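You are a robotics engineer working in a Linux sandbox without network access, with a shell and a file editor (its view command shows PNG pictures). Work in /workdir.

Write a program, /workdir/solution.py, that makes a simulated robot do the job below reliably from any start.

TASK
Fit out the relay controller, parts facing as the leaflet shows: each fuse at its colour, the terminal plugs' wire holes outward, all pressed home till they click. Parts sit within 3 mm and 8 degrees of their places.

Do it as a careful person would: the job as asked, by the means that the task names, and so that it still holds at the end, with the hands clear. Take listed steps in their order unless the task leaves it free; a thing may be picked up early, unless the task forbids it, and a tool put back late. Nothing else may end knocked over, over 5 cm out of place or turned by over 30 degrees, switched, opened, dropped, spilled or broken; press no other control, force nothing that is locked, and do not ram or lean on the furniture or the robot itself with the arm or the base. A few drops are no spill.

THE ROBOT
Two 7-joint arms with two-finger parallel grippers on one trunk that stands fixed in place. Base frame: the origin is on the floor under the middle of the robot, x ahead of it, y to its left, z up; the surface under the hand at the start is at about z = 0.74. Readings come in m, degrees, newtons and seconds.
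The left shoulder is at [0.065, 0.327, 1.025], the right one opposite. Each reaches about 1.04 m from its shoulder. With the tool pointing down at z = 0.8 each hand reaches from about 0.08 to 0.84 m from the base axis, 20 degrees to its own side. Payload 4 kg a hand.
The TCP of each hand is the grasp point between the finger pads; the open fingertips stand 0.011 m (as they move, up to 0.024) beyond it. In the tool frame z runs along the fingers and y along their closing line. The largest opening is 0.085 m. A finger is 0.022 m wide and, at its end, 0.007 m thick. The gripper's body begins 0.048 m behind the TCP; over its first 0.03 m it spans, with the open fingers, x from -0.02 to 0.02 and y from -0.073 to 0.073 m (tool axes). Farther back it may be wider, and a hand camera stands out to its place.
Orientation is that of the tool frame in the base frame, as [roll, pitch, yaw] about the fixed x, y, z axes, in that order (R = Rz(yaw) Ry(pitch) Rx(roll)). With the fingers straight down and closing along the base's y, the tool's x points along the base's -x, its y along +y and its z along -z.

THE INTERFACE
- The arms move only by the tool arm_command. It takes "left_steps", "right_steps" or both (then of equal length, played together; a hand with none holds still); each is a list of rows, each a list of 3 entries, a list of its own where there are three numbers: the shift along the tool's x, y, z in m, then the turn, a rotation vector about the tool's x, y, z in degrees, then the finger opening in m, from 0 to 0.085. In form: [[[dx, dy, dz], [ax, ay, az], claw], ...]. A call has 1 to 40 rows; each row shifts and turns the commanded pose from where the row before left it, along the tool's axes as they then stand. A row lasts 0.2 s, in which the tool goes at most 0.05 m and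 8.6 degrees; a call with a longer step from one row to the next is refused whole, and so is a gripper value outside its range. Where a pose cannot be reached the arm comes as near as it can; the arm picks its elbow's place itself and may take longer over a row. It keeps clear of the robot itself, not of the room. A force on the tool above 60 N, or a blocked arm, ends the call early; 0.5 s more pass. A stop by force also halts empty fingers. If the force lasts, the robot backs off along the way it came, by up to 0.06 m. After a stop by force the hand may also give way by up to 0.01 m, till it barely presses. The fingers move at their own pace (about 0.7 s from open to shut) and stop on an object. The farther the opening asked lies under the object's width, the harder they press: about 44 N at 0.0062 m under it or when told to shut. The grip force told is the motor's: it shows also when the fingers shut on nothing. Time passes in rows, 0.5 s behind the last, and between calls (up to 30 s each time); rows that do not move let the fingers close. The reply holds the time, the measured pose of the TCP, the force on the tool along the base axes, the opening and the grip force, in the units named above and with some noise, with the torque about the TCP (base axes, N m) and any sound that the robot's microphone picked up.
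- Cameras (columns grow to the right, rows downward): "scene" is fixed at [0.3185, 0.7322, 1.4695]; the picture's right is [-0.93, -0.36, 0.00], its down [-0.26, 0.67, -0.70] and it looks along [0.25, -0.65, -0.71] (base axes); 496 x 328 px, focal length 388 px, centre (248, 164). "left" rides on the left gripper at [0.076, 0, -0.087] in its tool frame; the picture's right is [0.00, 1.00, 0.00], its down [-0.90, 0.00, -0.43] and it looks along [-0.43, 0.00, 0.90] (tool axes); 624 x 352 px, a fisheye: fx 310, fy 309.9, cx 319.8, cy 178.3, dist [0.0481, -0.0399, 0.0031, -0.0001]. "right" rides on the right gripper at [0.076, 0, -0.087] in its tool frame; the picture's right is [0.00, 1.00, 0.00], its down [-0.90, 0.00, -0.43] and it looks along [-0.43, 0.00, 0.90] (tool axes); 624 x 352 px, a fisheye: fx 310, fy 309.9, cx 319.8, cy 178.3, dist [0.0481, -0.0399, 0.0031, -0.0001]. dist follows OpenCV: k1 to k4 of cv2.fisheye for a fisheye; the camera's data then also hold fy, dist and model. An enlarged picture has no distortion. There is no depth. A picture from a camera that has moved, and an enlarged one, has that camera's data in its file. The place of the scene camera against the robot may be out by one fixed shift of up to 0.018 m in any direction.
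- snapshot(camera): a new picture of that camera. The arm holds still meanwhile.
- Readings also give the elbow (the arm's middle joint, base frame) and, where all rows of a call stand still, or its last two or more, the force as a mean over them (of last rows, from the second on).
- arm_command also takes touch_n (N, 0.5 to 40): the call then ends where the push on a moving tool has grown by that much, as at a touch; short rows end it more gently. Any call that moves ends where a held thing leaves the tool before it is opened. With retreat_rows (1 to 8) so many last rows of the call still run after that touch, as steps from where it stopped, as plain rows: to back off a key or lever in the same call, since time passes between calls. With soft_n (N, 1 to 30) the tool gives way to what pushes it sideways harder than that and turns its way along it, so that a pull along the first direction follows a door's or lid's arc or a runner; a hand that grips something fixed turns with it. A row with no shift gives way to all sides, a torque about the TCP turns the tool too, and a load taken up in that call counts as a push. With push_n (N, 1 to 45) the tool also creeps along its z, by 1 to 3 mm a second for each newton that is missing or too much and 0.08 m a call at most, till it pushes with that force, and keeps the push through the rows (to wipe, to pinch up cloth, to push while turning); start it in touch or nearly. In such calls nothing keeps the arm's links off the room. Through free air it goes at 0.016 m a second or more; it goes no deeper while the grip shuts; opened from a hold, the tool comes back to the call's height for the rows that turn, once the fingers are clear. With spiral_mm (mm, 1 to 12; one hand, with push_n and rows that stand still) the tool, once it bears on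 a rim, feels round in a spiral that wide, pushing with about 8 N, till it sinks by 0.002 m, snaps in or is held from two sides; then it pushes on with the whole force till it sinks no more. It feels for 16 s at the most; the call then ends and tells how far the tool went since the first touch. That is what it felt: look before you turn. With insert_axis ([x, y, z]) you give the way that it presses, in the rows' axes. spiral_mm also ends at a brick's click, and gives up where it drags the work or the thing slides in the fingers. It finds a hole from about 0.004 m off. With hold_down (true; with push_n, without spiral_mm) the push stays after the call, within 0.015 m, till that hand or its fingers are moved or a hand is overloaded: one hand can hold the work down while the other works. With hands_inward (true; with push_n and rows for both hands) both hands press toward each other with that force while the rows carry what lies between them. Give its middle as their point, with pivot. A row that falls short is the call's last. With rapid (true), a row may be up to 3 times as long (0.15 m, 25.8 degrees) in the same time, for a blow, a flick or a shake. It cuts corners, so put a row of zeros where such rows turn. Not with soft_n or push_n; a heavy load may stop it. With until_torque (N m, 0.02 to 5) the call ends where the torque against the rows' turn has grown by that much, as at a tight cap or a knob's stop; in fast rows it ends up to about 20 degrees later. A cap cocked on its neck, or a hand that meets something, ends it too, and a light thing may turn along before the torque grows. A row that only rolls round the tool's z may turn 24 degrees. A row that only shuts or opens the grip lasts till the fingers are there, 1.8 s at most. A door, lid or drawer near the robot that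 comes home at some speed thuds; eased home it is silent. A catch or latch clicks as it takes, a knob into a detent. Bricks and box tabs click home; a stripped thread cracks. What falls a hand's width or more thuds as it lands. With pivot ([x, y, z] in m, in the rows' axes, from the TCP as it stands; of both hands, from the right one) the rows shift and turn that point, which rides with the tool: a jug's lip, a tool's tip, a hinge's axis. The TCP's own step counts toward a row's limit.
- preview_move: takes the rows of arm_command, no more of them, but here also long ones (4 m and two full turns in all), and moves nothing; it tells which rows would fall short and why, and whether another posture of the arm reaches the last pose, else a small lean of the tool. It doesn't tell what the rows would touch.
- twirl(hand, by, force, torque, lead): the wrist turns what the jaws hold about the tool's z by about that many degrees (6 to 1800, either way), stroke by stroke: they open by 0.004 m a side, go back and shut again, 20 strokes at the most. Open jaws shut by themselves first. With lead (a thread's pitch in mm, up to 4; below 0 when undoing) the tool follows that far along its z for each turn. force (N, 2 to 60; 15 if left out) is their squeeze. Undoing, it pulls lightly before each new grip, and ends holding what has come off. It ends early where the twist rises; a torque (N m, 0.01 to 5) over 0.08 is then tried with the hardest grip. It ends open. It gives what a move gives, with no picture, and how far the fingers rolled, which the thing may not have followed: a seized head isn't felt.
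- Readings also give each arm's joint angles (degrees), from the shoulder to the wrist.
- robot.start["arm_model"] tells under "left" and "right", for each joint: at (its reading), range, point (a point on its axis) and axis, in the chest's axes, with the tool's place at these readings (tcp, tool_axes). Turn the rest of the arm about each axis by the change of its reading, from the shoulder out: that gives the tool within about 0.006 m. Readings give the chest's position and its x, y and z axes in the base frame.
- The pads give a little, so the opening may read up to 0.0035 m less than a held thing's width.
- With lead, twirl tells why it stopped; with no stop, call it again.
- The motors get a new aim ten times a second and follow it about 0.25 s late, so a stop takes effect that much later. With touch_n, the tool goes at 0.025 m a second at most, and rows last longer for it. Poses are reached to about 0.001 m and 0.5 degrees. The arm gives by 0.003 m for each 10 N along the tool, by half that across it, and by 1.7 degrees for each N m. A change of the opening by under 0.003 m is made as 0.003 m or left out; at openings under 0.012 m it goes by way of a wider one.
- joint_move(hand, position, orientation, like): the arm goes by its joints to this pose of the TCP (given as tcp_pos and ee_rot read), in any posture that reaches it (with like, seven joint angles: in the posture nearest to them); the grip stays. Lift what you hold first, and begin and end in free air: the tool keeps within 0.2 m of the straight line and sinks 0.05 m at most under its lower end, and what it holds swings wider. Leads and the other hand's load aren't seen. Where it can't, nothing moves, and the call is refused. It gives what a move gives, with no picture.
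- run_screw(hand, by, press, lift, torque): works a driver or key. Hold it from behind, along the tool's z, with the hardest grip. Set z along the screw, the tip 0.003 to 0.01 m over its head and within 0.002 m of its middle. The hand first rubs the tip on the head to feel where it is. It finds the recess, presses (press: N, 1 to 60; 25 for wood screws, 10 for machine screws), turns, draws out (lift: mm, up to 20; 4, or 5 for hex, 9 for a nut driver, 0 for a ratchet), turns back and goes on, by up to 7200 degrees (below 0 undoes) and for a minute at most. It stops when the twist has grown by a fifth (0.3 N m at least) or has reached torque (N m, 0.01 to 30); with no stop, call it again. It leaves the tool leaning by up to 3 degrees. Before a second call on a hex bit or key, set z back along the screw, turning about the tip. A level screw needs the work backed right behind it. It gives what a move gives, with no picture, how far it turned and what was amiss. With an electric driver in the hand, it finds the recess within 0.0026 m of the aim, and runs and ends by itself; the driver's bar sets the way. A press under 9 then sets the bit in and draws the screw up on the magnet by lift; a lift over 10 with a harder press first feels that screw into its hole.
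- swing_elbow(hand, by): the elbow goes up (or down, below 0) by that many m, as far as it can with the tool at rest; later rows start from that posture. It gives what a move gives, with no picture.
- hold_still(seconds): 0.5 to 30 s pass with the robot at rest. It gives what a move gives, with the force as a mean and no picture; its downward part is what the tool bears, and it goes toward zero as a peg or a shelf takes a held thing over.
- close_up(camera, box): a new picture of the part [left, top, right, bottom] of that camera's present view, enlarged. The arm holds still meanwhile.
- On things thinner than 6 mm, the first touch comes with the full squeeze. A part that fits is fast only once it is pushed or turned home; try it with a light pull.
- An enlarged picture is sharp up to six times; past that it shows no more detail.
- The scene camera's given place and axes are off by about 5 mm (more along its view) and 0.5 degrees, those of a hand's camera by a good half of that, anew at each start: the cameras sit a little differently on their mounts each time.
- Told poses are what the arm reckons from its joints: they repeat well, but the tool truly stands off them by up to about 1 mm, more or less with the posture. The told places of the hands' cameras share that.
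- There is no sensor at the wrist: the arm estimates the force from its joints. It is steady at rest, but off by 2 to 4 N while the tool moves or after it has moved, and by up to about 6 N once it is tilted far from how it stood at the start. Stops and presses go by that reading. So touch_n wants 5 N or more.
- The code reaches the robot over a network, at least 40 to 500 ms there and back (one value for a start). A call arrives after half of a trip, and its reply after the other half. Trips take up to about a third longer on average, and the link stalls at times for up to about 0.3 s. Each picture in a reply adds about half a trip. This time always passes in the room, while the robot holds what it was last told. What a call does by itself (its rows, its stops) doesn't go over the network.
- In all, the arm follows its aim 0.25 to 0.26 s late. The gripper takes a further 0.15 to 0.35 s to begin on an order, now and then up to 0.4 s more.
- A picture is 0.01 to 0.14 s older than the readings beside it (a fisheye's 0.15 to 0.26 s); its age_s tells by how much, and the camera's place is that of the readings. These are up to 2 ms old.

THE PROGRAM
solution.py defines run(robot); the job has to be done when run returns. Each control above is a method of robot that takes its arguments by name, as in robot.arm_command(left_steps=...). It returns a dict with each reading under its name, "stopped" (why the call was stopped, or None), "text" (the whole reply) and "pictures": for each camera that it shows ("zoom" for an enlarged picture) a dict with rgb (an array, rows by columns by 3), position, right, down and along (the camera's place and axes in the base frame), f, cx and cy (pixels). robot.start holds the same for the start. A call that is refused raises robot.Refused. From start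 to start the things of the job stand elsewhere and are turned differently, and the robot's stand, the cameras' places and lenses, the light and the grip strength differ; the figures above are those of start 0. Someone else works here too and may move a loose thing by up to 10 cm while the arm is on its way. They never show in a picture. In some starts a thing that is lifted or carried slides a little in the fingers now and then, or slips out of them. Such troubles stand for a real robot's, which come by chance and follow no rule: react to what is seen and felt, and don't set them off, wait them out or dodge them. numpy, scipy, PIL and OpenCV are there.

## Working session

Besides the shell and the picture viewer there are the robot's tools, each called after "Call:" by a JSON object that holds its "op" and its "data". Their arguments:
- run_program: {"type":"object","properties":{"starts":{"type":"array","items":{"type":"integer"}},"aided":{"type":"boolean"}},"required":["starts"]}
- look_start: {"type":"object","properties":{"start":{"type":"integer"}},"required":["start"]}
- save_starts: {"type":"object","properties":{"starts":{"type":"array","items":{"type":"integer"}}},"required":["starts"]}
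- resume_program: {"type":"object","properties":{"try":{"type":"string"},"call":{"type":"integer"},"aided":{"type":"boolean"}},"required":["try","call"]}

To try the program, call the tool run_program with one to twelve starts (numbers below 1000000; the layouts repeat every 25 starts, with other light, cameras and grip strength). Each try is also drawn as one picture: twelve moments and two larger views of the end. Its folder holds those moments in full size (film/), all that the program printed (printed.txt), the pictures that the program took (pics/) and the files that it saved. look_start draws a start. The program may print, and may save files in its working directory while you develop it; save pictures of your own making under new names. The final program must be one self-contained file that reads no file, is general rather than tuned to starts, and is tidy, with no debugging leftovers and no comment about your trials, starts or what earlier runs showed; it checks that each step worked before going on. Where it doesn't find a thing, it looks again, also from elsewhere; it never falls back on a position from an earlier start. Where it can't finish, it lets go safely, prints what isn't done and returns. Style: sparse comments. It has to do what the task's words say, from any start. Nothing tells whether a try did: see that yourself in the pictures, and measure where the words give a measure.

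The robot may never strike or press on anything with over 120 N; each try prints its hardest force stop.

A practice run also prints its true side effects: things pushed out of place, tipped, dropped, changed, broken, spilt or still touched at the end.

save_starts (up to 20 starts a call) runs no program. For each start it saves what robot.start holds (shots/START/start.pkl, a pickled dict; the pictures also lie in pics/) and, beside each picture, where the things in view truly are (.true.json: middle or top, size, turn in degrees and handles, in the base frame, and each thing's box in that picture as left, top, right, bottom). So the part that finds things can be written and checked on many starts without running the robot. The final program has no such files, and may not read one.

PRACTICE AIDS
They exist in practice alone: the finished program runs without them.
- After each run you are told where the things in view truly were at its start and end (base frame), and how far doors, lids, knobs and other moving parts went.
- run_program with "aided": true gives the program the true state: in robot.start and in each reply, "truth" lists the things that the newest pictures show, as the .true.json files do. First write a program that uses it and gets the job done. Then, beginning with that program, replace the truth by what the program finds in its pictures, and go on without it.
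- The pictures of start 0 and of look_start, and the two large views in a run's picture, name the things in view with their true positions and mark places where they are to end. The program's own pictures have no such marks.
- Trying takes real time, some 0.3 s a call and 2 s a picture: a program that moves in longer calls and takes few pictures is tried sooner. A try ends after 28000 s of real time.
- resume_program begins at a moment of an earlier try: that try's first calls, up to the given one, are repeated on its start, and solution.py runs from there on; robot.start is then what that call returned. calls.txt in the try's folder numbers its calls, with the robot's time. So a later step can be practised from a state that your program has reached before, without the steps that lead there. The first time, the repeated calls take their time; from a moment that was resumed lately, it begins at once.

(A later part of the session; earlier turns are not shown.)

```bash
cd /workdir && cat src/a_head.py src/b_kin.py src/j_arm.py
```

```text
"""Fits fuses, terminal plugs, modules, knob and relays to the relay controller."""
from collections import Counter, namedtuple
from contextlib import suppress
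from functools import cache, cached_property
from itertools import islice, product

import cv2
import numpy as np
from scipy import ndimage
from scipy.optimize import linear_sum_assignment
from scipy.spatial import ConvexHull, KDTree
from scipy.spatial.transform import Rotation

MM = 0.001
HANDS = ("left", "right")
EX, EY, EZ = np.eye(3)
TABLE = 0.74

# Each stuff's colour, how much its brightness varies and how glossy it is.
PALETTE = {
    "mat": ((130, 155, 168), 0.3, 0.0), "grey": ((140, 139, 135), 0.3, 0.0), "black": ((36, 36, 36), 0.5, 0.1),
    "paper": ((200, 192, 175), 0.2, 0.0), "metal": ((175, 175, 172), 0.5, 0.5), "laminate": ((32, 96, 50), 0.3, 0.4),
    "red": ((160, 42, 36), 0.45, 0.2), "blue": ((45, 78, 150), 0.5, 0.15), "yellow": ((205, 170, 35), 0.45, 0.2),
    "green": ((55, 150, 72), 0.35, 0.2), "orange": ((200, 102, 28), 0.35, 0.2), "purple": ((88, 42, 128), 0.35, 0.2),
    "olive": ((135, 150, 90), 0.3, 0.5), "brass": ((105, 88, 42), 0.45, 0.3),
}
STUFFS = list(PALETTE)


def vec(*v):
    return np.array(v, float)


def unit(v):
    return v / (np.linalg.norm(v, axis=-1, keepdims=True) + 1e-12)


def level(v):
    return unit(v * (EX + EY))


def rot(axis, degrees):
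    x, y, z = unit(np.asarray(axis, float))
    k = np.array([[0, -z, y], [z, 0, -x], [-y, x, 0]])
    a = np.radians(degrees)[..., None, None]
    return np.eye(3) + np.sin(a) * k + (1 - np.cos(a)) * (k @ k)


def rotvec(R):
    return Rotation.from_matrix(R).as_rotvec()


def from_rotvec(v):
    return rot(v, np.degrees(np.linalg.norm(v)))


def angle(R):
    return float(np.degrees(np.arccos(np.clip((np.trace(R) - 1) / 2, -1, 1))))


def wrap(degrees):
    return (degrees + 180) % 360 - 180


def heading(v):
    return float(np.degrees(np.arctan2(v[1], v[0])))


def pose(R=None, p=(0, 0, 0)):
    T = np.eye(4)
    if R is not None:
        T[:3, :3] = R
    T[:3, 3] = p
    return T


def inv(T):
    return pose(T[:3, :3].T, -T[:3, :3].T @ T[:3, 3])


def apply(T, points):
    return np.asarray(points) @ T[:3, :3].T + T[:3, 3]


def shifted(T, by):
    return pose(T[:3, :3], T[:3, 3] + by)


def gap(A, B):
    """Distance and angle between two poses."""
    return float(np.linalg.norm(A[:3, 3] - B[:3, 3])), angle(A[:3, :3].T @ B[:3, :3])


def close(A, B, distance, degrees):
    return bool(np.less(gap(A, B), (distance, degrees)).all())


def blend(A, B, share):
    turn = from_rotvec(share * rotvec(A[:3, :3].T @ B[:3, :3]))
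    return pose(A[:3, :3] @ turn, A[:3, 3] + share * (B[:3, 3] - A[:3, 3]))


def toward(a, b):
    """The smallest turn that takes direction a to direction b."""
    axis = np.cross(a, b)
    if np.linalg.norm(axis) < 1e-6:
        axis = np.cross(a, np.eye(3)[np.abs(a).argmin()])
    return rot(axis, np.degrees(np.arccos(np.clip(unit(a) @ unit(b), -1, 1))))


def downward(yaw=0.0, lean=0.0, roll=0.0):
    """Tool axes, fingers down; at yaw 0 the camera is on the robot's side and lean points the fingers ahead."""
    return rot(EZ, yaw) @ rot(EY, -lean) @ rot(EX, roll) @ np.diag([-1.0, 1.0, -1.0])


# ---------------------------------------------------------------- arm kinematics

class Kinematics:
    def __init__(self, model, chest):
        self.limits = np.array(model["range"], float)
        self.axes = np.array([unit(np.array(a)) for a in model["axis"]]) @ chest[:3, :3].T
        self.points = apply(chest, model["point"])
        self.tool = chest @ pose(np.array(model["tool_axes"]).T, model["tcp"])
        self.tool, self.points, self.axes = self.chain(-np.array(model["at"]))
        self.tool[:3, :3] = Rotation.from_matrix(self.tool[:3, :3]).as_matrix()
        self.signs = np.sign(self.axes.sum(1))
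        z = self.points[:, 2]
        self.shoulder = vec(*self.points[0, :2], z[1])
        self.upper, self.fore, self.hand = z[3] - z[1], z[5] - z[3], self.tool[2, 3] - z[5]
        self.side = np.sign(self.shoulder[1])

    def chain(self, q):
        """Tool pose, joint places and joint axes, for one posture or many."""
        R, t = np.eye(3), np.zeros(3)
        points, axes = np.empty((2, *q.shape, 3))
        for i in range(7):
            points[..., i, :], axes[..., i, :] = R @ self.points[i] + t, R @ self.axes[i]
            R = R @ rot(self.axes[i], q[..., i])
            t = points[..., i, :] - R @ self.points[i]
        T = np.zeros((*q.shape[:-1], 4, 4))
        T[..., :3, :3], T[..., :3, 3], T[..., 3, 3] = R, t, 1
        return T @ self.tool, points, axes

    def jacobian(self, q):
        T, points, axes = self.chain(q)
        return T, np.concatenate([np.cross(axes, T[..., None, :3, 3] - points), 0.3 * axes], -1).swapaxes(-1, -2)

    def refine(self, T, q):
        q = np.array(q, float)
        for _ in range(14):
            now, J = self.jacobian(q)
            error = np.r_[T[:3, 3] - now[:3, 3], 0.3 * rotvec(T[:3, :3] @ now[:3, :3].T)]
            if np.abs(error).max() < 5e-5:
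                return q
            step = np.degrees(J.T @ np.linalg.solve(J @ J.T + 1e-5 * np.eye(6), error))
            q += step * min(1.0, 20 / np.abs(step).max())
        return None

    def strain(self, q):
        """Cost of standing near a joint's end or near a singular posture."""
        q = np.atleast_2d(q)
        room = np.minimum(q - self.limits[:, 0], self.limits[:, 1] - q)
        cost = (np.maximum(0, 1 - room / vec(30, 20, 30, 22, 30, 18, 25)) ** 2).sum(1) * 6
        cost += 3 * np.maximum(0, 1 - np.abs(q[:, 5]) / 25) ** 2 + 2 * np.maximum(0, 1 - np.abs(q[:, 1]) / 18) ** 2
        return np.where(room.min(1) < 4, np.inf, cost)

    def rough(self, T):
        """Elbow-up postures of an arm without link offsets, with their costs."""
        reach = T[:3, 3] - self.hand * T[:3, 2] - self.shoulder
        d = np.linalg.norm(reach)
        if not 0.2 < d < self.upper + self.fore - 0.003:
            return np.zeros((0, 7)), np.zeros(0)
        ahead = reach / d
        up = unit(EZ - ahead * ahead[2])
        swivel = np.radians(np.arange(-30, 71, 10.0))
        along = (self.upper ** 2 - self.fore ** 2 + d * d) / (2 * d)
        out = np.outer(np.cos(swivel), up) + np.outer(np.sin(swivel), self.side * np.cross(up, ahead))
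        elbow = along * ahead + np.sqrt(max(self.upper ** 2 - along ** 2, 0)) * out

        def aim(v):
            a = np.stack([np.arctan2(v[:, 1], v[:, 0]), np.arctan2(np.hypot(v[:, 0], v[:, 1]), v[:, 2])], 1)
            return a, Rotation.from_euler("ZY", a).as_matrix()
        a12, R2 = aim(elbow)
        a34, R4 = aim(np.einsum("nji,nj->ni", R2, reach - elbow))
        M = np.transpose(R2 @ R4, (0, 2, 1)) @ T[:3, :3] @ self.tool[:3, :3].T
        a56, R6 = aim(M[:, :, 2])
        M = np.transpose(R6, (0, 2, 1)) @ M
        q = np.degrees(np.hstack([a12, a34, a56, np.arctan2(M[:, 1, :1], M[:, 0, :1])]))
        flipped = q * vec(1, 1, 1, 1, 1, -1, 1) + vec(0, 0, 0, 0, 180, 0, 180)
        q = wrap(np.vstack([q, flipped]) * self.signs)
        low = np.maximum(0, 0.10 - elbow[:, 2]) * 30
        cost = self.strain(q) + np.tile(((np.degrees(swivel) - 15) / 35) ** 2 + low, 2) + (q[:, 4] / 130) ** 2
        return q, cost

    def cost(self, T):
        costs = self.rough(T)[1]
        return float(costs.min()) if len(costs) else np.inf

    def solve(self, T, near=None, then=()):
        """A comfortable posture at T from which the poses in 'then' can be followed."""
        q, cost = self.rough(T)
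        if near is not None and len(q):
            cost = cost + (np.abs(q - near) / 200).sum(1) + 1.5 * (q[:, 5] * near[5] < 0)
        best = (np.inf, None)
        for i in np.argsort(cost)[:6]:
            if cost[i] > best[0] or not np.isfinite(cost[i]):
                break
            exact = last = self.refine(T, q[i])
            total, before = cost[i], T
            for goal in (T, *then):
                steps = 1 + int(max(np.array(gap(before, goal)) / (0.08, 25)))
                for k in range(steps):
                    last = None if last is None else self.refine(blend(before, goal, (k + 1) / steps), last)
                total += np.inf if last is None else 0.5 * self.strain(last)[0]
                before = goal
            if total < best[0]:
                best = (total, exact)
        return best[1]



# ---------------------------------------------------------------- the arms

class Trouble(Exception):
    """A step that did not work."""


class Refusal(Trouble):
    """The robot would not make a move."""


class Slipped(Trouble):
    """The part has left the fingers."""


class BoardMoved(Trouble):
    """The board is not where it was seen."""


class Link:
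    """The robot and its latest readings."""

    def __init__(self, robot):
        self.robot, self.readings, self.clicks = robot, robot.start, 0

    def __call__(self, control, **arguments):
        try:
            reply = getattr(self.robot, control)(**arguments)
        except self.robot.Refused as refusal:
            trace("REFUSED", control, refusal)  #DEV
            raise Refusal(f"{control} was refused: {refusal}") from None
        if "left_tcp_pos" in reply:
            self.readings = reply
        self.clicks += any(sound in str(reply.get("heard")) for sound in ("snap", "click"))
        if reply.get("heard"): trace("  heard", reply["heard"])  #DEV
        return reply


# Place in the tool's frame and radius of the balls that enclose the hand.
HAND_BALLS = MM * np.array([(0, 0, 25, 28), (0, 32, 0, 28), (0, -32, 0, 28), (0, 45, -55, 40), (0, -45, -55, 40),
                            (70, 0, -107, 52), (0, 0, -120, 55), (0, 0, -185, 55), (0, 0, -250, 55)])
BALL_RADII = np.r_[HAND_BALLS[:, 3], np.full(6, 0.055)]
# For each newton of a straight push down the arm gives way upward and, by a share of that, away from its shoulder.
GIVE, SLANT = 0.57 * MM, 0.4


class Arm:
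    def __init__(self, link, side):
        self.link, self.side = link, side
        start, picture = link.readings, link.readings["pictures"][side]
        self.kin = Kinematics(start["arm_model"][side], pose(np.array(start["chest axes"]).T, start["chest position"]))
        self.mount = inv(self.pose) @ camera_pose(picture)
        self.matrix = np.array([[picture["f"], 0, picture["cx"]], [0, picture["fy"], picture["cy"]], [0, 0, 1]])
        self.distortion, self.frame = vec(*picture["dist"]), vec(*picture["rgb"].shape[1::-1])
        self.shift, self.gain = None, np.ones(3)
        self.aim, self.bearing, self.claw, self.held = self.pose, False, WIDEST, None
        self.rest = pose(downward(), (0.3, 0.47 * self.kin.side, 1.02))
        self.other, self.leaflet = None, None
        self.dice = np.random.default_rng(0)

    @property
    def pose(self):
        turn, position = (self.link.readings[self.side + key] for key in ("_ee_rot", "_tcp_pos"))
        return pose(Rotation.from_euler("xyz", turn, degrees=True).as_matrix(), position)

    @property
    def joints(self):
        return vec(*self.link.readings[self.side + "_joint angles"])

    @property
    def opening(self):
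        return self.link.readings[self.side + "_gripper_width"]

    @property
    def squeeze(self):
        return self.link.readings[self.side + "_finger_force"]

    def strain(self, T):
        return 0.4 * max(self.kin.cost(T), self.kin.cost(shifted(T, 0.09 * EZ)))

    def call(self, control, **arguments):
        """Tells whether the call was stopped."""
        stopped = self.link(control, **arguments).get("stopped")
        if self.held is not None and (self.opening < 2 * MM or self.squeeze < 1):
            self.held, self.bearing = None, False
            raise Slipped("the part left the fingers")
        return bool(stopped)

    def play(self, rows, **options):
        return self.call("arm_command", **{self.side + "_steps": [[*row, self.claw] for row in rows]}, **options)

    def grip(self, opening):
        self.claw, self.held = float(min(opening, WIDEST)), None
        self.play([([0, 0, 0], [0, 0, 0])])

    def line(self, *poses, step=0.025, **options):
        """Goes straight through the poses; tells whether it came to the last one unstopped."""
        rows, A = [], self.aim if self.bearing or close(self.aim, self.pose, 1.4 * MM, 1) else self.pose
        for B in poses:
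            count = 1 + int(max(np.array(gap(A, B)) / (step, 7)))
            for i in range(count):
                D = inv(blend(A, B, i / count)) @ blend(A, B, (i + 1) / count)
                rows.append((D[:3, 3].tolist(), np.degrees(rotvec(D[:3, :3])).tolist()))
            A = B
        stopped = any(self.play(rows[i:i + 40], **options) for i in range(0, len(rows), 40))
        self.aim, self.bearing = self.pose if stopped else A, False
        return not stopped and close(self.pose, A, 4 * MM, 3)

    def slide(self, *poses, **options):
        if not self.line(*poses, **options):
            raise Trouble("the hand did not get there")

    def feel(self, T, force, near_enough, step=4 * MM):
        """Goes to the pose or till it touches; a touch far from the pose is tried again, as the reading is rough."""
        if not self.line(T, step=step, touch_n=force) and gap(self.pose, T)[0] > near_enough:
            self.line(T, step=step, touch_n=force + 3)
        return gap(self.pose, T)[0] < near_enough

    def bear(self, force, touch):
        """Bears straight down with about that force where it touched; tells how far it has sunk since the touch."""
        way = (self.pose[2, 3] - touch[2, 3]) * EZ + force * GIVE * (SLANT * level(self.kin.shoulder - touch[:3, 3]) - EZ)
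        self.line(shifted(touch, way), shifted(touch, way), step=2.5 * MM)
        self.bearing = True
        trace("   bear", force, (self.pose[:3, 3] - touch[:3, 3]) / MM, vec(*self.link.readings[self.side + "_force"]))  #DEV
        return touch[2, 3] - self.pose[2, 3]

    def touch_down(self, most):
        """Goes down till it bears lightly on something; gives the pose of that touch."""
        touch = self.pose
        self.line(shifted(touch, -most * EZ), step=1.5 * MM, touch_n=6)
        touch[2, 3] = self.pose[2, 3]
        touch[2, 3] -= self.bear(4, touch)
        return touch

    def relax(self):
        if self.bearing:
            self.line(self.pose, step=5 * MM)

    def balls(self, q):
        T, points, _ = self.kin.chain(q)
        hand = HAND_BALLS[:, :3] @ T[:, :3, :3].swapaxes(1, 2) + T[:, None, :3, 3]
        fore = np.linspace(points[:, 5], points[:, 3], 5, axis=1)
        return np.hstack([hand, fore, (points[:, 3:4] + points[:, 1:2]) / 2])

    def clearances(self, postures):
        """For each posture, the room to spare over the work, to the back wall, to the other arm and to the leaflet."""
        centres, theirs = self.balls(postures), self.other.balls(self.other.joints[None])[0]
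        to_other = (np.linalg.norm(centres[:, :, None] - theirs, axis=3) - BALL_RADII).min(2) - 0.025
        to_leaflet = self.leaflet.query(centres, distance_upper_bound=0.1)[0] - 0.012 if self.leaflet else to_other
        return (np.stack([centres[..., 2] - TABLE - 0.055, 1.02 - centres[..., 0], to_other, to_leaflet], 1) - BALL_RADII).min(2)

    def passable(self, stops):
        """Whether the joints can go from posture to posture on a tame path that is clear of the room."""
        legs = [np.linspace(a, b, 2 + int(np.abs(a - b).max() / 4)) for a, b in zip(stops, stops[1:])]
        for leg in legs:
            T, J = self.kin.jacobian(leg)
            path = T[:, :3, 3] - T[0, :3, 3]
            along = np.clip(path @ unit(path[-1]), 0, np.linalg.norm(path[-1]))
            if np.linalg.norm(path - np.outer(along, unit(path[-1])), axis=1).max() > 0.18:
                return False
            if path[:, 2].min() < min(path[-1, 2], 0) - 0.04:
                return False
            mobility = np.linalg.svd(J, compute_uv=False)[:, -1]
            if self.held is not None and mobility.min() < min(0.04, 0.95 * mobility[[0, -1]].min()):
                return False
        rooms = self.clearances(np.vstack(legs))
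        return (rooms.min(0) > np.minimum(rooms[[0, -1]].min(0), 0) - 4 * MM).all()

    def routes(self, start, goal):
        """Lists of postures between start and goal, the plainest first."""
        def moved(q, up, back):
            T = self.kin.chain(q)[0]
            return self.kin.refine(shifted(T, up * EZ + back * level(self.kin.shoulder - T[:3, 3])), q)
        yield []
        for up, back in ((0.07, 0.03), (0.14, 0.08), (0.1, 0.18), (0.25, 0.15)):
            yield [moved((start + goal) / 2, up, back)]
            yield [moved(start, up, back), moved(goal, up, back)]
            yield [moved(q, up, back) for q in np.linspace(start, goal, 4)]
        ends = moved(start, 0.1, 0.06), moved(goal, 0.1, 0.06)
        for count, spread in ((1, 12), (2, 12), (1, 25), (2, 25), (3, 20)):
            for _ in range(50):
                vias = np.linspace(start, goal, count + 2)[1:-1] + self.dice.normal(0, spread, 7) * vec(1, 1, 1, 1, 2, 1, 1)
                if np.isfinite(self.kin.strain(vias)).all():
                    yield list(vias)
                    yield [ends[0], *vias, ends[1]]

    def go(self, T, then=()):
        """Goes through free air to that pose, in a posture from which the poses in 'then' can be followed."""
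        goal = self.kin.solve(T, self.joints, then)
        if goal is None:
            raise Trouble("out of reach")
        refusals = 0
        for vias in self.routes(self.joints, goal):
            if any(q is None for q in vias) or not self.passable([self.joints, *vias, goal]):
                continue
            if vias: trace("  vias", len(vias))  #DEV
            try:
                stopped = any(self.jump(q) for q in vias) or self.jump(goal, T)
            except Refusal:
                refusals += 1
                if refusals < 4:
                    continue
                raise
            if stopped or not close(self.pose, T, 5 * MM, 3):
                raise Trouble("the arm was held up")
            return
        raise Trouble("no free way")

    def jump(self, posture, T=None, halvings=2):
        """Moves the joints to that posture, by halves if the robot will not do it in one; tells whether it was stopped."""
        T = self.kin.chain(posture)[0] if T is None else T
        angles = Rotation.from_matrix(T[:3, :3]).as_euler("xyz", degrees=True)
        try:
            self.aim = T
            return self.call("joint_move", hand=self.side, position=T[:3, 3].tolist(), orientation=angles.tolist(),
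                             like=posture.tolist())
        except Refusal:
            if not halvings:
                raise
        return self.jump((self.joints + posture) / 2, None, halvings - 1) or self.jump(posture, T, halvings - 1)

    def rise(self):
        """Lifts the hand clear of the work."""
        if (lack := TABLE + 0.125 - self.pose[2, 3]) > 0.01:
            self.line(shifted(self.pose, lack * EZ))

    def park(self):
        if gap(self.pose, self.rest)[0] > 0.02:
            self.rise()
            self.go(self.rest)

    def open_wide(self):
        if self.claw != WIDEST:
            self.grip(WIDEST)

    def close_up(self, box, wait=True):
        if wait:
            self.call("hold_still", seconds=0.5)
        picture = self.link("close_up", camera=self.side, box=[int(b) for b in box])["pictures"]["zoom"]
        shift = np.zeros(3) if self.shift is None else self.shift
        # The camera's told place strays a little from the tool's, by which the moves are made.
        tool = pose(camera_pose(picture)[:3, :3] @ self.mount[:3, :3].T, self.pose[:3, 3])
        return View({**picture, "position": apply(tool, self.mount[:3, 3])}, shift, self.gain, tool, self.opening)

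    def look(self, point, field):
        """An enlarged picture about that point, that wide."""
        p = apply(inv(self.pose @ self.mount), point)
        uv = cv2.fisheye.projectPoints(p.reshape(1, 1, 3), np.zeros(3), np.zeros(3), self.matrix, self.distortion)[0].ravel()
        half = int(np.clip(field / 2 / np.linalg.norm(p) * self.matrix[0, 0], 52, (self.frame[1] - 2) / 2))
        uv = np.clip(uv, half, self.frame - 1 - half)
        return self.close_up([*(uv - half), *(uv + half)])

    def tiles(self):
        """Two wide pictures of the table; the first ones also serve to set the camera's place and colours right."""
        shots = []
        for opening in (0.04, WIDEST) if self.shift is None else ():
            self.grip(opening)
            shots.append(self.close_up([150, 130, 490, 351]))
        if shots:
            shift, contrast = camera_shift(shots)
            trace("camera", self.side, shift / MM, contrast)  #DEV
            self.shift = shift if contrast > 0.25 else None
        views = [self.close_up([120, 0, 350, 230], not shots), self.close_up([290, 0, 520, 230], False)]
        if shots:
            gain = PALETTE["mat"][0] / np.median(np.vstack([view.rgb[200::4, ::4].reshape(-1, 3) for view in views]), 0)
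            self.gain[:] = gain / gain.mean()
        return views
```

```bash
cd /workdir && cat src/i_plan.py
```

```text
# ---------------------------------------------------------------- planning grips and moves

OFFSETS, DEPTHS = np.arange(-15, 15.1, 1.5) * MM, np.arange(-16, 20.1, 0.5) * MM
SLACKS = (3.2 * MM, 1.2 * MM)
EXTRA_MOVE = 3.0
Way = namedtuple("Way", "R middle width loose lopsided rough weak")
Shove = namedtuple("Shove", "cost arm grip shift end")


def opening_for(width, slack):
    return width + 2 * slack + 3 * MM


def room(R, origin, offsets, width, slack, cloud):
    """How far past the origin the fingertips may go, for each offset along the tool's x; with no width they are shut."""
    half = width and opening_for(width, slack) / 2 / MM
    # From and to in x, from and to in |y|, and how far behind the fingertips: pads, bars, knuckles, links, body, camera.
    pieces = MM * np.array([(-11, 11, width / 2 / MM, half + 7.5, 0), (-7.5, 7.5, half, half + 13, 6), (-20, 20, 0, half + 20, 36),
                            (-22, 22, 0, 75, 45), (-49, 49, 0, 49, 105), (26, 112, 0, 26, 91)])
    x, y, z = ((cloud - origin) @ R).T
    y, limit = np.abs(y), np.full(len(offsets), np.inf)
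    for x0, x1, y0, y1, behind in pieces:
        low = origin[2] + np.minimum(R[2, 0] * (offsets + x0), R[2, 0] * (offsets + x1)) - abs(R[2, 1]) * y1
        limit = np.minimum(limit, (low - TABLE) / -R[2, 2] + behind)
        i = np.flatnonzero((y > y0 - slack) & (y < y1 + slack) & (z + behind < 0.03) & (np.abs(x - (x0 + x1) / 2) < (x1 - x0) / 2 + 0.02))
        if len(i):
            within = np.abs(x[i, None] - offsets - (x0 + x1) / 2) < (x1 - x0) / 2 + (slack if behind else 0.7 * slack)
            limit = np.minimum(limit, np.where(within, z[i, None], np.inf).min(0) + behind - 0.5 * MM)
    return limit


def cloud_about(point, solids, fine=0.04):
    """Points on the solids that a gripper at that point might meet, denser near by."""
    pieces = [np.zeros((0, 3))]
    for T, shape in near(solids, point, 0.4):
        for step, reach in ((8 * MM, 0.4), (2 * MM, fine)):
            if near([(T, shape)], point, reach):
                p, normals, _ = shape.skin(step if shape is not LEAFLET else 8 * MM)
                p = apply(T, p[normals @ T[2, :3] > -0.5])
                off = np.linalg.norm((p - point)[:, :2], axis=1)
                pieces.append(p[(off < reach) & (p[:, 2] - TABLE > (off - 0.16) / 4)])
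    return np.vstack(pieces)


def pinch(kind, R, handle, give):
    """Closing on that part of the skin: middle, width, and for each offset and depth how loose and how lopsided the hold is."""
    # The rounded fingertips ride up over thin blades unless they reach well past them.
    bite = 3 if kind.slim and abs(R[2, 1]) > 0.72 else 0.2
    points, normals, _ = kind.shape.skin(MM)
    x, y, z = ((points - kind.shape.middle) @ R / MM).T
    lo, hi = y[handle].min(), y[handle].max()
    across = np.clip((10.8 - np.abs(x - OFFSETS[:, None] / MM)) / 2, 0, 1)
    patches = []
    for side in (handle & (y < lo + give) & (normals @ R[:, 1] < -0.3), handle & (y > hi - give) & (normals @ R[:, 1] > 0.3)):
        along = np.clip((DEPTHS / MM - z[side, None] - bite) / 2.5, 0, 1)
        n, mx, mz, square = ((across * m)[:, side] @ along + 1e-6 for m in (1, x, z, x * x + z * z))
        patches.append((n, mx / n, mz / n, np.sqrt(np.maximum(square / n - (mx / n) ** 2 - (mz / n) ** 2, 1e-3))))
    n, px, pz, radius = np.array(patches).transpose(1, 0, 2, 3)
    loose = 10 / n.min(0) + 2 / radius.min(0) + np.hypot(px[0] - px[1], pz[0] - pz[1]) / 3 + np.hypot(px.mean(0), pz.mean(0)) / 25
    in_way = ((y < lo - 0.6) | (y > hi + 0.6)) & (np.abs(x - OFFSETS[:, None] / MM) < 12.5)
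    deepest = np.minimum(np.where(in_way, z, np.inf).min(1) - 1.5, z.min() + 35)
    loose[(loose > 6) | (DEPTHS / MM > deepest[:, None])] = np.inf
    middle = kind.shape.middle + R[:, 1] * (lo + hi) / 2 * MM
    centre = middle / MM + px.mean(0)[..., None] * R[:, 0] + pz.mean(0)[..., None] * R[:, 2]
    return middle, (hi - lo) * MM, loose, np.linalg.norm(centre[..., :2], axis=-1) / radius.min(0) / 2


@cache
def grips(kind):
    """The ways to grip a part; those across its corners or on its blades are rough and only serve to lift it aside."""
    points = kind.shape.skin(MM)[0]
    handles = [np.ones(len(points), bool), *(kind.shape.depth(points, kind.shape.boxes[[i]]) > -1e-5 for i in kind.handles)]
    choices = []
    for axis in kind.closings:
        first = -EX if axis[2] else -EZ
        choices += [(axis, rot(axis, lean) @ first, handle, 1.5 * bool(k) + 6 * kind.slim * axis[2])
                    for k, handle in enumerate(handles) for lean in range(0, 360, 10) if not k or not axis[2] and lean < 10]
        yaws = np.arange(0, 180, 5 if kind.slim and abs(axis[1]) > 0.9 else 22.5)
        choices += [(rot(axis, yaw) @ first, z, handles[0], 8) for yaw in yaws[yaws % 90 > 0] for z in (axis, -axis)]
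    ways = []
    for y, z, handle, penalty in choices:
        R = np.stack([np.cross(y, z), y, z], 1)
        rough, by_ends = penalty > 2, abs(y[0]) > 0.9
        middle, width, loose, lopsided = pinch(kind, R, handle, 3.5 if rough else 0.65)
        weak = kind.slim and by_ends
        lopsided += np.inf if rough or kind.keyed and not by_ends else 1.5 * weak
        loose, lopsided = (loose + penalty).astype(np.float32), lopsided.astype(np.float32)
        ways += [Way(R, middle, width, loose, lopsided, rough, weak),
                 Way(R * vec(-1, -1, 1), middle, width, loose[::-1], lopsided[::-1], rough, weak)]
    return ways


def lean_of(R):
    return np.degrees(np.arccos(np.clip(-R[2, 2], -1, 1)))


def tilt_of(T):
    return 180 - lean_of(T)


class Stance:
    """A part at rest in some place, or in its seat, and what each grip costs there."""

    def __init__(self, kind, T, cloud, seat=False):
        self.kind, self.T, self.cloud, self.seat = kind, T, cloud, seat
        self.costs, self.reaches = {}, {}

    def cost(self, way):
        """For each offset and depth; None if that way is out."""
        if way not in self.costs:
            R, middle, width, loose, lopsided, *_ = grips(self.kind)[way]
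            R, cost = self.T[:3, :3] @ R, None
            if lean_of(R) < (52 if self.seat else 72) and abs(R[2, 1]) < (0.1 if self.seat else 0.6):
                spare = [room(R, apply(self.T, middle), OFFSETS, width, s, self.cloud)[:, None] - DEPTHS for s in SLACKS]
                wide, tight = (np.where(s > 0, 0.5 * np.exp(-np.abs(s) / (1.2 * MM)), np.inf) for s in spare)
                cost = np.minimum(wide, tight + (0.3 if self.seat else 0.8)) + (lean_of(R) / (35 if self.seat else 60)) ** 2
                cost = (cost + (loose + lopsided if self.seat else loose / 2)).astype(np.float32)
            self.costs[way] = cost if cost is not None and np.isfinite(cost).any() else None
        return self.costs[way]

    def strain(self, arm, way):
        if (arm, way) not in self.reaches:
            R, middle = grips(self.kind)[way][:2]
            self.reaches[arm, way] = arm.strain(self.T @ pose(R, middle - 0.022 * R[:, 2]))
        return self.reaches[arm, way]


class Move:
    """One hand takes a part from one stance to another; grip is the tool's pose in the part's frame."""

    def __init__(self, cost, arm, way, source, goal):
        self.cost, self.arm, self.way, self.source, self.goal = cost, arm, way, source, goal
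        R, middle, self.width, *_, self.rough, self.weak = grips(source.kind)[way]
        costs = source.cost(way) + goal.cost(way)
        i, k = np.unravel_index(costs.argmin(), costs.shape)
        self.tips = pose(R, middle + R @ vec(OFFSETS[i], 0, DEPTHS[k]))
        self.grip = self.tips @ pose(p=-fingertip(self.width) * EZ)
        self.shallow = apply(inv(self.tips), source.kind.hull)[:, 2].min() > -4 * MM


def best_move(source, goals, arms, surcharge, bound=np.inf):
    """The cheapest move to one of the goals, each a stance with the cost of what must follow; None if there is none."""
    ways = [way for way in range(len(grips(source.kind))) if source.cost(way) is not None]
    ways = [way for way in ways if any(np.isfinite(source.strain(arm, way)) for arm in arms)]
    options = [((source.cost(way) + goal.cost(way)).min() + rest, way, goal)
               for goal, rest in goals if rest < bound for way in ways if goal.cost(way) is not None]
    best = None
    for cost, way, goal in sorted(options, key=lambda option: option[0]):
        if cost >= bound:
            break
        for arm in arms:
            total = cost + source.strain(arm, way) + surcharge(arm, source.T[:3, :3] @ grips(source.kind)[way].R)
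            if total < bound and (total := total + goal.strain(arm, way)) < bound:
                bound, best = total, (arm, way, source, goal)
    return best and Move(bound, *best)


def free_spots(solids, wish, count):
    """Bare places on the table within reach of both hands, near the wished one."""
    spots = grid(np.arange(0.34, 0.53, 0.02), np.arange(-0.3, 0.27, 0.02), [TABLE]).reshape(-1, 3)
    taken = np.vstack([apply(T, shape.skin(8 * MM)[0])[:, :2] for T, shape in solids])
    clear = KDTree(taken).query(spots[:, :2])[0]
    cost = np.where(clear > 0.045, np.linalg.norm(spots - wish, axis=1) - 6 * np.minimum(clear, 0.08), np.inf)
    chosen = []
    while len(chosen) < count and np.isfinite(cost.min()):
        chosen.append(spots[cost.argmin()])
        cost[np.linalg.norm(spots - chosen[-1], axis=1) < 0.12] = np.inf
    return chosen


def table_stances(kind, ups, spots, solids):
    stances = []
    for spot in spots:
        cloud = cloud_about(spot, solids)
        for R in (rot(EZ, yaw) @ toward(up, EZ) for up in ups for yaw in range(0, 360, 30)):
            low = vec(*(R @ kind.shape.middle)[:2], (kind.hull @ R[2]).min())
            stances.append(Stance(kind, pose(R, spot - low), cloud))
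    return stances


def plan(kind, T, home, solids, arms, surcharge):
    """The first move on the cheapest way home, if need be by way of other rests on the table; with no home, just aside."""
    source = Stance(kind, T, cloud_about(apply(T, kind.shape.middle), solids))
    seats = []
    if home is not None:
        cloud = cloud_about(home[:3, 3], solids)
        seats = [(Stance(kind, home @ S, cloud, True), 0) for S in kind.turns[::len(kind.turns) // 12 + 1]]
    best = best_move(source, seats, arms, surcharge)
    if best and best.cost < EXTRA_MOVE + 3 + 1.5 * best.weak:
        return best
    spots = free_spots(solids, vec(0.42, (T[1, 3] + (T if home is None else home)[1, 3]) / 2, TABLE), 2)
    standing = [(s, EXTRA_MOVE + 2.5) for s in table_stances(kind, [] if kind.slim else [EZ], spots, solids)]
    best = best_move(source, standing, arms, surcharge, best.cost if best else np.inf) or best
    if best and best.cost < 2 * EXTRA_MOVE + 7:
        return best
    ups = []
    for up in sorted(kind.rests[1:], key=lambda up: -up @ T[2, :3]):
        if up[2] > T[2, 2] - 0.3 and not any(apply(S, up) @ other > 0.99 for other in ups for S in kind.turns):
            ups.append(up)
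    lying = []
    for stance in table_stances(kind, ups, spots, solids):
        if best_move(source, [(stance, 0)], arms, surcharge):
            onward = best_move(stance, seats + standing, arms, lambda *_: 0)
            lying.append((stance, EXTRA_MOVE + (onward.cost if onward else 30 - 10 * stance.T[2, 2])))
    return best_move(source, lying, arms, surcharge, best.cost if best else np.inf) or best


def stroke(kind, T, R, start, way, solids, cloud):
    """The shut fingertips go on while they have room and would not ride over the part; gives their travel, its pose and jam."""
    jam, step = 0, 1.5 * MM * way
    for count in range(120):
        at = start + count * step
        if count % 2 == 0 and room(R, at, np.zeros(1), 0, SLACKS[1], cloud)[0] < 0:
            return
        middle, points = apply(T, kind.shape.middle), apply(T, kind.shape.skin(1.5 * MM)[0])
        met = (np.abs((points - at) @ R[:, :2]) < (11 * MM, 6.5 * MM)).all(1) & (points[:, 2] > at[2])
        if met.any():
            if points[met, 2].max() < at[2] + 2.5 * MM:
                return
            lever = (points[met].mean(0) - middle) * (EX + EY)
            spin = np.cross(lever, step) / (lever @ lever + (kind.shape.reach / 2) ** 2)
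            T = pose(rot(EZ, np.degrees(spin[2])), middle + step - np.cross(spin, lever)) @ shifted(T, -middle)
        if count % 4 == 0:
            jam = max(jam, sunk(points[points[:, 2] > at[2]], solids).max())
            yield at - start, T, jam


def best_shove(kind, T, solids, arms, surcharge):
    """A stroke of the shut fingertips that shoves a part to where grips fit; None if there is no room for one."""
    middle, skin = apply(T, kind.shape.middle), apply(T, kind.shape.skin(1.5 * MM)[0])
    origin = vec(*middle[:2], max(skin[:, 2].min() + 1.2 * MM, skin[:, 2].max() - 6 * MM))
    cloud, strokes = cloud_about(middle, solids, 0.2), []
    for R, slant in product((downward(yaw) for yaw in range(0, 360, 15)), (0, -15, 15)):
        efforts = {arm: arm.strain(pose(R, middle + 0.022 * EZ)) + surcharge(arm, R) for arm in arms}
        arm, way = min(efforts, key=efforts.get), rot(EZ, slant) @ R[:, 1]
        for way in (way, -way) if np.isfinite(efforts[arm]) else ():
            behind = origin - (9 * MM - ((skin - middle) @ R[:, 1] * np.sign(way @ R[:, 1])).min()) * way
            offsets = OFFSETS[np.all([room(R, behind + far * way, OFFSETS, 0, SLACKS[1], cloud) > 0 for far in (0, 0.012)], 0)]
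            for start in (behind + offset * R[:, 0] for offset in offsets[::len(offsets) // 4 + 1]):
                grip = inv(T) @ pose(R, start + fingertip(0) * EZ)
                strokes.append((efforts[arm], arm, grip, islice(stroke(kind, T, R, start, way, solids, cloud), 2, None)))
    strokes, best, ease = sorted(strokes, key=lambda s: s[0])[:40], Shove(np.inf, *[None] * 4), {}
    while strokes and best.cost > 0:
        for effort, arm, grip, course in list(strokes):
            if (reached := next(course, None)) is None:
                strokes = [s for s in strokes if s[3] is not course]
                continue
            shift, end, jam = reached
            outcome = tuple(np.rint(np.r_[(end - T)[:2, 3] / (3 * MM), rotvec(end[:3, :3] @ T[:3, :3].T)[2] * 6]))
            if outcome not in ease:
                stance = Stance(kind, end, cloud_about(apply(end, kind.shape.middle), solids))
                ease[outcome] = sum(stance.cost(way) is not None and min(stance.strain(a, way) for a in arms) < np.inf
                                    for way, hold in enumerate(grips(kind)) if end[2, :3] @ hold.R[:, 2] < -0.95)
            if (cost := effort / 2 + 2 * min(jam / MM, 3) + 2 - min(ease[outcome], 6)) < best.cost - 0.2:
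                best = Shove(cost, arm, grip, shift, end)
    return best if best.arm else None
```

```bash
cd /workdir && sed -n 1,300p src/k_job.py
```

```text
# ---------------------------------------------------------------- the job

def trace(*words):  #DEV
    print(f"{JOB.link.readings['time']:6.1f}", *(np.round(w, 2) if isinstance(w, (float, np.ndarray)) else w for w in words), flush=True, file=open("trace.txt", "a"))  #DEV
def truth(name, T):  #DEV
    c = apply(T, PARTS[name].shape.middle)  #DEV
    things = [t for t in getattr(JOB.link.robot, "truth", None) or [] if all(w in t["name"] for w in name.split()) and "holder" not in t["name"]]  #DEV
    if not things: return ""  #DEV
    t = min(things, key=lambda t: np.linalg.norm(t["centre"] - c))  #DEV
    return f"err {np.round((c - t['centre']) / MM, 1)} tilt {tilt_of(T):.0f}/{t['tilt']} yaw {heading(T[:3, 0]):.0f}/{t['yaw']}"  #DEV
class Thing:
    """A part or a piece of furniture; a part may have been placed by a hand, or started into a socket."""

    def __init__(self, name, T, shape=None):
        self.name, self.T, self.kind = name, T, PARTS.get(name)
        self.shape = shape or self.kind.shape
        self.placed, self.started, self.tries, self.misses = False, None, 0, 0

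    @property
    def middle(self):
        return apply(self.T, self.shape.middle)

    @property
    def flat(self):
        return bool((self.kind.rests @ self.T[2, :3]).max() > 0.999)


class Place:
    def __init__(self, name, seat):
        self.name, self.T, self.filled = name, pose(p=vec(*seat) * MM), False


# Where the tool stands against its aim when a tenon bears on a socket's rim.
RIM = -0.7 * MM


def hover(tool):
    return shifted(tool, 0.03 * EZ - 0.04 * tool[:3, 2])


class Job:
    # Hand, y, and the stops along x with the hand's lean.
    SWEEP = (("left", 0.25, ((0.36, 0), (0.55, 0), (0.69, 15))), ("right", -0.44, ((0.36, 0), (0.55, 0), (0.69, 15))),
             ("right", -0.08, ((0.69, 15), (0.55, 0), (0.36, 0))))
    SECOND_SWEEP = (("right", -0.26, ((0.3, 0), (0.45, 0), (0.62, 0), (0.7, 25))), ("right", -0.55, ((0.7, 25), (0.47, 0))),
                    ("left", 0.48, ((0.33, 0), (0.52, 0), (0.7, 25))), ("left", 0.1, ((0.7, 25), (0.62, 0), (0.45, 0), (0.3, 0))))

    def __init__(self, robot):
        self.link = Link(robot)
        self.arms = [Arm(self.link, side) for side in HANDS]
        self.arms[0].other, self.arms[1].other = self.arms[::-1]
        self.board, self.furniture, self.loose, self.places = None, [], [], []
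        self.failures, self.removals = [], Counter()

    def fitted(self):
        return [Thing(place.name, self.board.T @ place.T) for place in self.places if place.filled]

    def things(self, *but):
        return [thing for thing in self.furniture + self.fitted() + self.loose if thing not in but]

    def solids(self, *but):
        return [(thing.T, thing.shape) for thing in self.things(*but)]

    def missing(self):
        names = [place.name for place in self.places if not place.filled]
        for part in self.loose:
            names.remove(part.name)
        return names

    def use(self, arm):
        arm.other.park()
        self.arm = arm
        return arm

    # ------------------------------------------------------------ looking

    def look_down(self, side, x, y, lean):
        arm = self.use(self.arms[HANDS.index(side)])
        arm.open_wide()
        arm.go(pose(downward(0, lean), (x, y, TABLE + 0.26)))

    def overlook(self, x, y):
        side = self.arm.side if y * self.arm.kin.side > -0.1 else self.arm.other.side
        self.look_down(side, np.clip(x, 0.3, 0.69), y, np.clip((x - 0.6) * 150, 0, 25))

    def sweep(self, columns):
        views = []
        for side, y, stops in columns:
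            for x, lean in stops:
                with suppress(Trouble):
                    self.look_down(side, x, y, lean)
                    views += self.arm.tiles()
        return views

    def find_furniture(self, views):
        ground = ground_map(views, TABLE + BOARD_HEIGHT)
        T = None
        if self.board:
            T = fit_board(self.board.T, views, [(place.T, PARTS[place.name].shape.cores) for place in self.places if place.filled])
        if T is None and (T := find_board(views, ground)) is None:
            return False
        if not self.board:
            labels = read_labels(views, T)
            self.board, self.places = Thing("board", T, board_shape(labels)), [Place(*place) for place in places(labels)]
        self.board.T, foot = T, find_leaflet(views, T)
        taken = [(T, BOARD), *([] if foot is None else [(foot, LEAFLET_FOOT)])]
        self.furniture = [self.board, *(Thing("rack", *rack) for rack in find_racks(views, ground, taken))]
        if foot is not None:
            self.furniture.append(Thing("leaflet", foot @ LEAFLET_SLOPE, LEAFLET))
            for arm in self.arms:
                arm.leaflet = KDTree(apply(foot @ LEAFLET_SLOPE, LEAFLET.skin(8 * MM)[0]))
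        return True

    def update(self, views):
        """Forgets the loose parts that the views show to be gone, and looks for the missing ones."""
        sights = [Sight(view, self.solids(*self.loose)) for view in views]
        for part in list(self.loose):
            screens = screens_of(near(self.solids(part), part.middle, 0.06))
            fits = [sight.colour_fit(part.kind, aligned(part.T, part.shape, sight.view), screens)
                    for sight in sights if sight.view.shows(sight.view.project(part.middle), 40)]
            if max(fits, default=0) < -0.15:
                trace("gone", part.name, part.middle, max(fits))  #DEV
                self.loose.remove(part)
        for sight in sights:
            sight.learn([(part.T, part.shape) for part in self.loose])
        found = find_parts(sights, self.missing())
        for name, T in found: trace("   found", name, apply(T, PARTS[name].shape.middle), truth(name, T))  #DEV
        self.loose += [Thing(name, T) for name, T in found]

    def survey(self):
        """Finds everything afresh; looks from more places if something stays unseen."""
        self.loose, views = [], []
        for columns in (self.SWEEP, self.SECOND_SWEEP):
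            views += self.sweep(columns)
            if self.find_furniture(views):
                self.update(views)
                trace("SURVEY", len(self.furniture), len(self.loose), "missing", self.missing())  #DEV
                if not self.missing():
                    return

    def search(self, points, bearable):
        """Looks about the points, then everywhere, till no more than that many parts are missing."""
        for x, y, _ in points:
            for ahead in (0.02, -0.08):
                with suppress(Trouble):
                    self.overlook(x + ahead, y)
                    self.update(self.arm.tiles())
                trace("search", self.missing())  #DEV
                if len(self.missing()) <= bearable:
                    return
        self.survey()

    def sight(self, part, field):
        """Looks at the part, and corrects the places of the things about it."""
        things = self.things(part)
        sight = Sight(self.arm.look(part.middle, field), [(thing.T, thing.shape) for thing in things])
        for thing, solid in zip(things, sight.solids):
            if near([solid], part.middle, field / 3):
                thing.T = solid[0]
        return sight

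    def locate(self, part, sights):
        kind = part.kind
        guesses = [(0, part.T, part.flat), *sights[0].guesses(kind, part.middle)]
        score, T = fit_part(kind, guesses, sights, part.T if part.placed else None)
        trace(" locate", score, *kind.apart(T, part.T) * vec(1000, 1), truth(part.name, T))  #DEV
        if score < 1.05:
            others = [fit_thoroughly(kind, apply(T, kind.shape.middle), sights)]
            others += [(s, P) for s, _, P in candidates(sights[:1], [part.name]) if s > 0.9] if score < 0.95 else []
            score, T = max([(score + 0.05, T), *others], key=lambda other: other[0])
            trace(" locate again", score, truth(part.name, T))  #DEV
        if score < 0.78:
            self.loose.remove(part)
            raise Trouble(f"the {part.name} is not where it was")
        T = min((T @ S for S in kind.turns), key=lambda P: gap(P, part.T)[1])
        part.T = plug_facing(T, sights) if kind.keyed else T

    def shown_on_board(self, part):
        """Whether a look shows the part standing where it should on the board."""
        on_board = inv(self.board.T) @ part.T
        sight = self.sight(part, 0.1)
        part.T = self.board.T @ on_board
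        screens = screens_of(near(sight.solids, part.middle, 0.06))
        colours, edges = sight.colour_fit(part.kind, part.T, screens), Edges(part.shape, part.T, sight.view, 1.5 * MM, screens)
        trace(" shown", colours, edges.match(), edges.weight.mean() if len(edges.weight) else 0, truth(part.name, part.T))  #DEV
        return colours > -0.35

    def refit_board(self, views, part):
        """Corrects the board's pose by views over the held part, the widest first."""
        for view in views:
            view.screens.append((view.tool @ self.arm.held, part.shape.boxes))
        parts = [(thing.T, thing.shape) for thing in self.things(part, *self.furniture)]
        screens = screens_of(near(parts, self.board.middle, 0.15))
        T = refine(BOARD, self.board.T, views, level_at(TABLE + BOARD_HEIGHT, 0.05 * MM), (5, 3, 2, 1.2, 0.8, 0.6), screens)
        match = Edges(BOARD, T, views[0], 0.8 * MM, screens).match()
        trace(" board", match, (T[:3, 3] - self.board.T[:3, 3]) / MM, T[2, 3] / MM, heading(T[:3, 0]))  #DEV
        for view in views:
            view.screens.pop()
        if match < 0.2:
            raise BoardMoved("the board is not where it was")
        self.board.T = T

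    def check_hold(self, part, view):
        """Corrects the held part's pose by the view; tells how far it was off."""
        before = self.arm.held
        score, held = fit_held(part.kind, before, Sight(view, self.solids(part)))
        trace(" held", score, (apply(held, part.shape.middle) - apply(before, part.shape.middle)) / MM, np.degrees(rotvec(held[:3, :3] @ before[:3, :3].T))[1], truth(part.name, view.tool @ held))  #DEV
        if score < 0.55:
            raise Trouble(f"the {part.name} does not sit right in the fingers")
        self.arm.held = held
        return part.kind.apart(held, before)[0]

    # ------------------------------------------------------------ picking and putting down

    def surcharge(self, part, stay):
        """What a hand in some direction costs extra: for a change of hand or of approach, and for having failed there."""
        present = self.arm.pose[:3, :3]

        def extra(arm, R):
            cost = 0.5 * (arm is not self.arm) + stay * 4 * (arm is not self.arm or angle(R.T @ present) > 16)
            return cost + sum(3 for who, T in self.failures if who is arm and angle(R.T @ T[:3, :3]) < 25
                              and np.linalg.norm(T[:3, 3] - part.middle) < 0.05)
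        return extra

    def plan(self, part, place, stay=False):
        """A move with the part; a shove if no grip fits or several have missed."""
        setting = self.solids(part), self.arms, self.surcharge(part, stay)
        move = plan(part.kind, part.T, place and self.board.T @ place.T, *setting)
        if (move is None or part.misses > 3) and tilt_of(part.T) > 15:
            return best_shove(part.kind, part.T, *setting) or move
        return move

    def lookout(self, tool):
        """A pose well over the grip and to its side, clear of the leaflet."""
        arm, options = self.arm, []
        for up, aside, cost in ((0.065, 0.04, 0), (0.065, -0.04, 0), (0.065, 0, 2), (0.025, 0, 6)):
            T = shifted(hover(tool), up * EZ + aside * tool[:3, 1])
            if (q := arm.kin.solve(T, arm.joints, [hover(tool), tool])) is not None:
                options.append((cost + arm.kin.cost(T) - 300 * min(arm.clearances(q[None])[0, 1:].min(), 0), T))
        if not options:
            raise Trouble("out of reach")
        return min(options, key=lambda option: option[0])[1]

    def approach(self, part, place):
        """Brings a hand over the part, looks twice and gives the move to make; None if this approach does not suit."""
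        move = self.plan(part, place)
        if move is None:
            trace(part.name, "NO WAY", part.middle, f"tilt {tilt_of(part.T):.0f}")  #DEV
            self.overlook(part.middle[0] - 0.02 * (part.tries % 5), part.middle[1])
            self.locate(part, [self.sight(part, 0.14)])
            return None
        arm, tool = self.use(move.arm), part.T @ move.grip
        if isinstance(move, Shove): trace(part.name, "-> shove", arm.side, move.shift / MM, move.cost)  #DEV
        if not isinstance(move, Shove): trace(part.name, "->", "seat" if move.goal.seat else f"table {tilt_of(move.goal.T):.0f}", arm.side, part.middle, f"tilt {tilt_of(part.T):.0f} lean {lean_of(tool):.0f}>{lean_of(move.goal.T @ move.grip):.0f} w {move.width / MM:.0f} cost {move.cost:.1f}", "shallow" * int(move.shallow), "rough" * int(move.rough))  #DEV
        self.failures.append((arm, tool))
        arm.open_wide()
        arm.go(lookout := self.lookout(tool), [hover(tool), tool])
        self.failures.pop()
        sights, planned = [], part.T
        for field in (0.2, 0.11):
            if sights:
                arm.slide(shifted(hover(tool), max(lookout[2, 3] - hover(tool)[2, 3] - 0.01, 0) * EZ), hover(tool))
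            sights.insert(0, self.sight(part, field))
            self.locate(part, sights)
            if (fresh := self.plan(part, place, stay=True)) and fresh.arm is arm and close(tool, part.T @ fresh.grip, 0.03, 25):
                move, planned = fresh, part.T
            elif not close(planned, part.T, 1.5 * MM, 5):
                trace(" other plan", fresh and gap(tool, part.T @ fresh.grip))  #DEV
                return None
            tool = part.T @ move.grip
        return move

    def grasp(self, part, move):
        """Comes down from the hover and shuts the fingers on the part; gives the opening they had."""
        arm, tool, tips = self.arm, part.T @ move.grip, part.T @ move.tips
        fits = [s for s in SLACKS if room(tips[:3, :3], tips[:3, 3], np.zeros(1), move.width, s, move.source.cloud)[0] > -1e-4]
        opening = opening_for(move.width, max(fits, default=SLACKS[-1]))
        self.failures.append((arm, tool))
        arm.grip(opening)
        arm.line(hover(tool))
        if not arm.feel(tool, 8, 3 * MM, 5 * MM):
            trace(" short", (arm.pose[:3, 3] - tool[:3, 3]) / MM)  #DEV
            raise Trouble("the fingers met something on the way")
        if move.shallow:
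            lower = tool[2, 3] - arm.touch_down(4 * MM)[2, 3]
            arm.line(shifted(tool, (0.5 * MM + fingertip(move.width) - fingertip(opening) - lower) * EZ))
        arm.grip(0)
        trace(" gripped", arm.opening / MM, "of", move.width / MM, (arm.pose[:3, 3] - tool[:3, 3]) / MM, vec(*self.link.readings[arm.side + "_force"]), arm.squeeze)  #DEV
        least = 3 * MM if move.rough else max(move.width - 3.5 * MM, 3 * MM)
        if arm.squeeze < 2 or not least < arm.opening < move.width + 2.5 * MM:
            arm.grip(opening)
            raise Trouble(f"the fingers did not close on the {part.name}")
        self.failures.pop()
        held = inv(arm.pose) @ part.T
        held = pose(toward(held[:3, :3] @ move.grip[:3, 1], EY)) @ held
        held[1, 3] -= apply(held, move.grip[:3, 3])[1]
        arm.held = held
```

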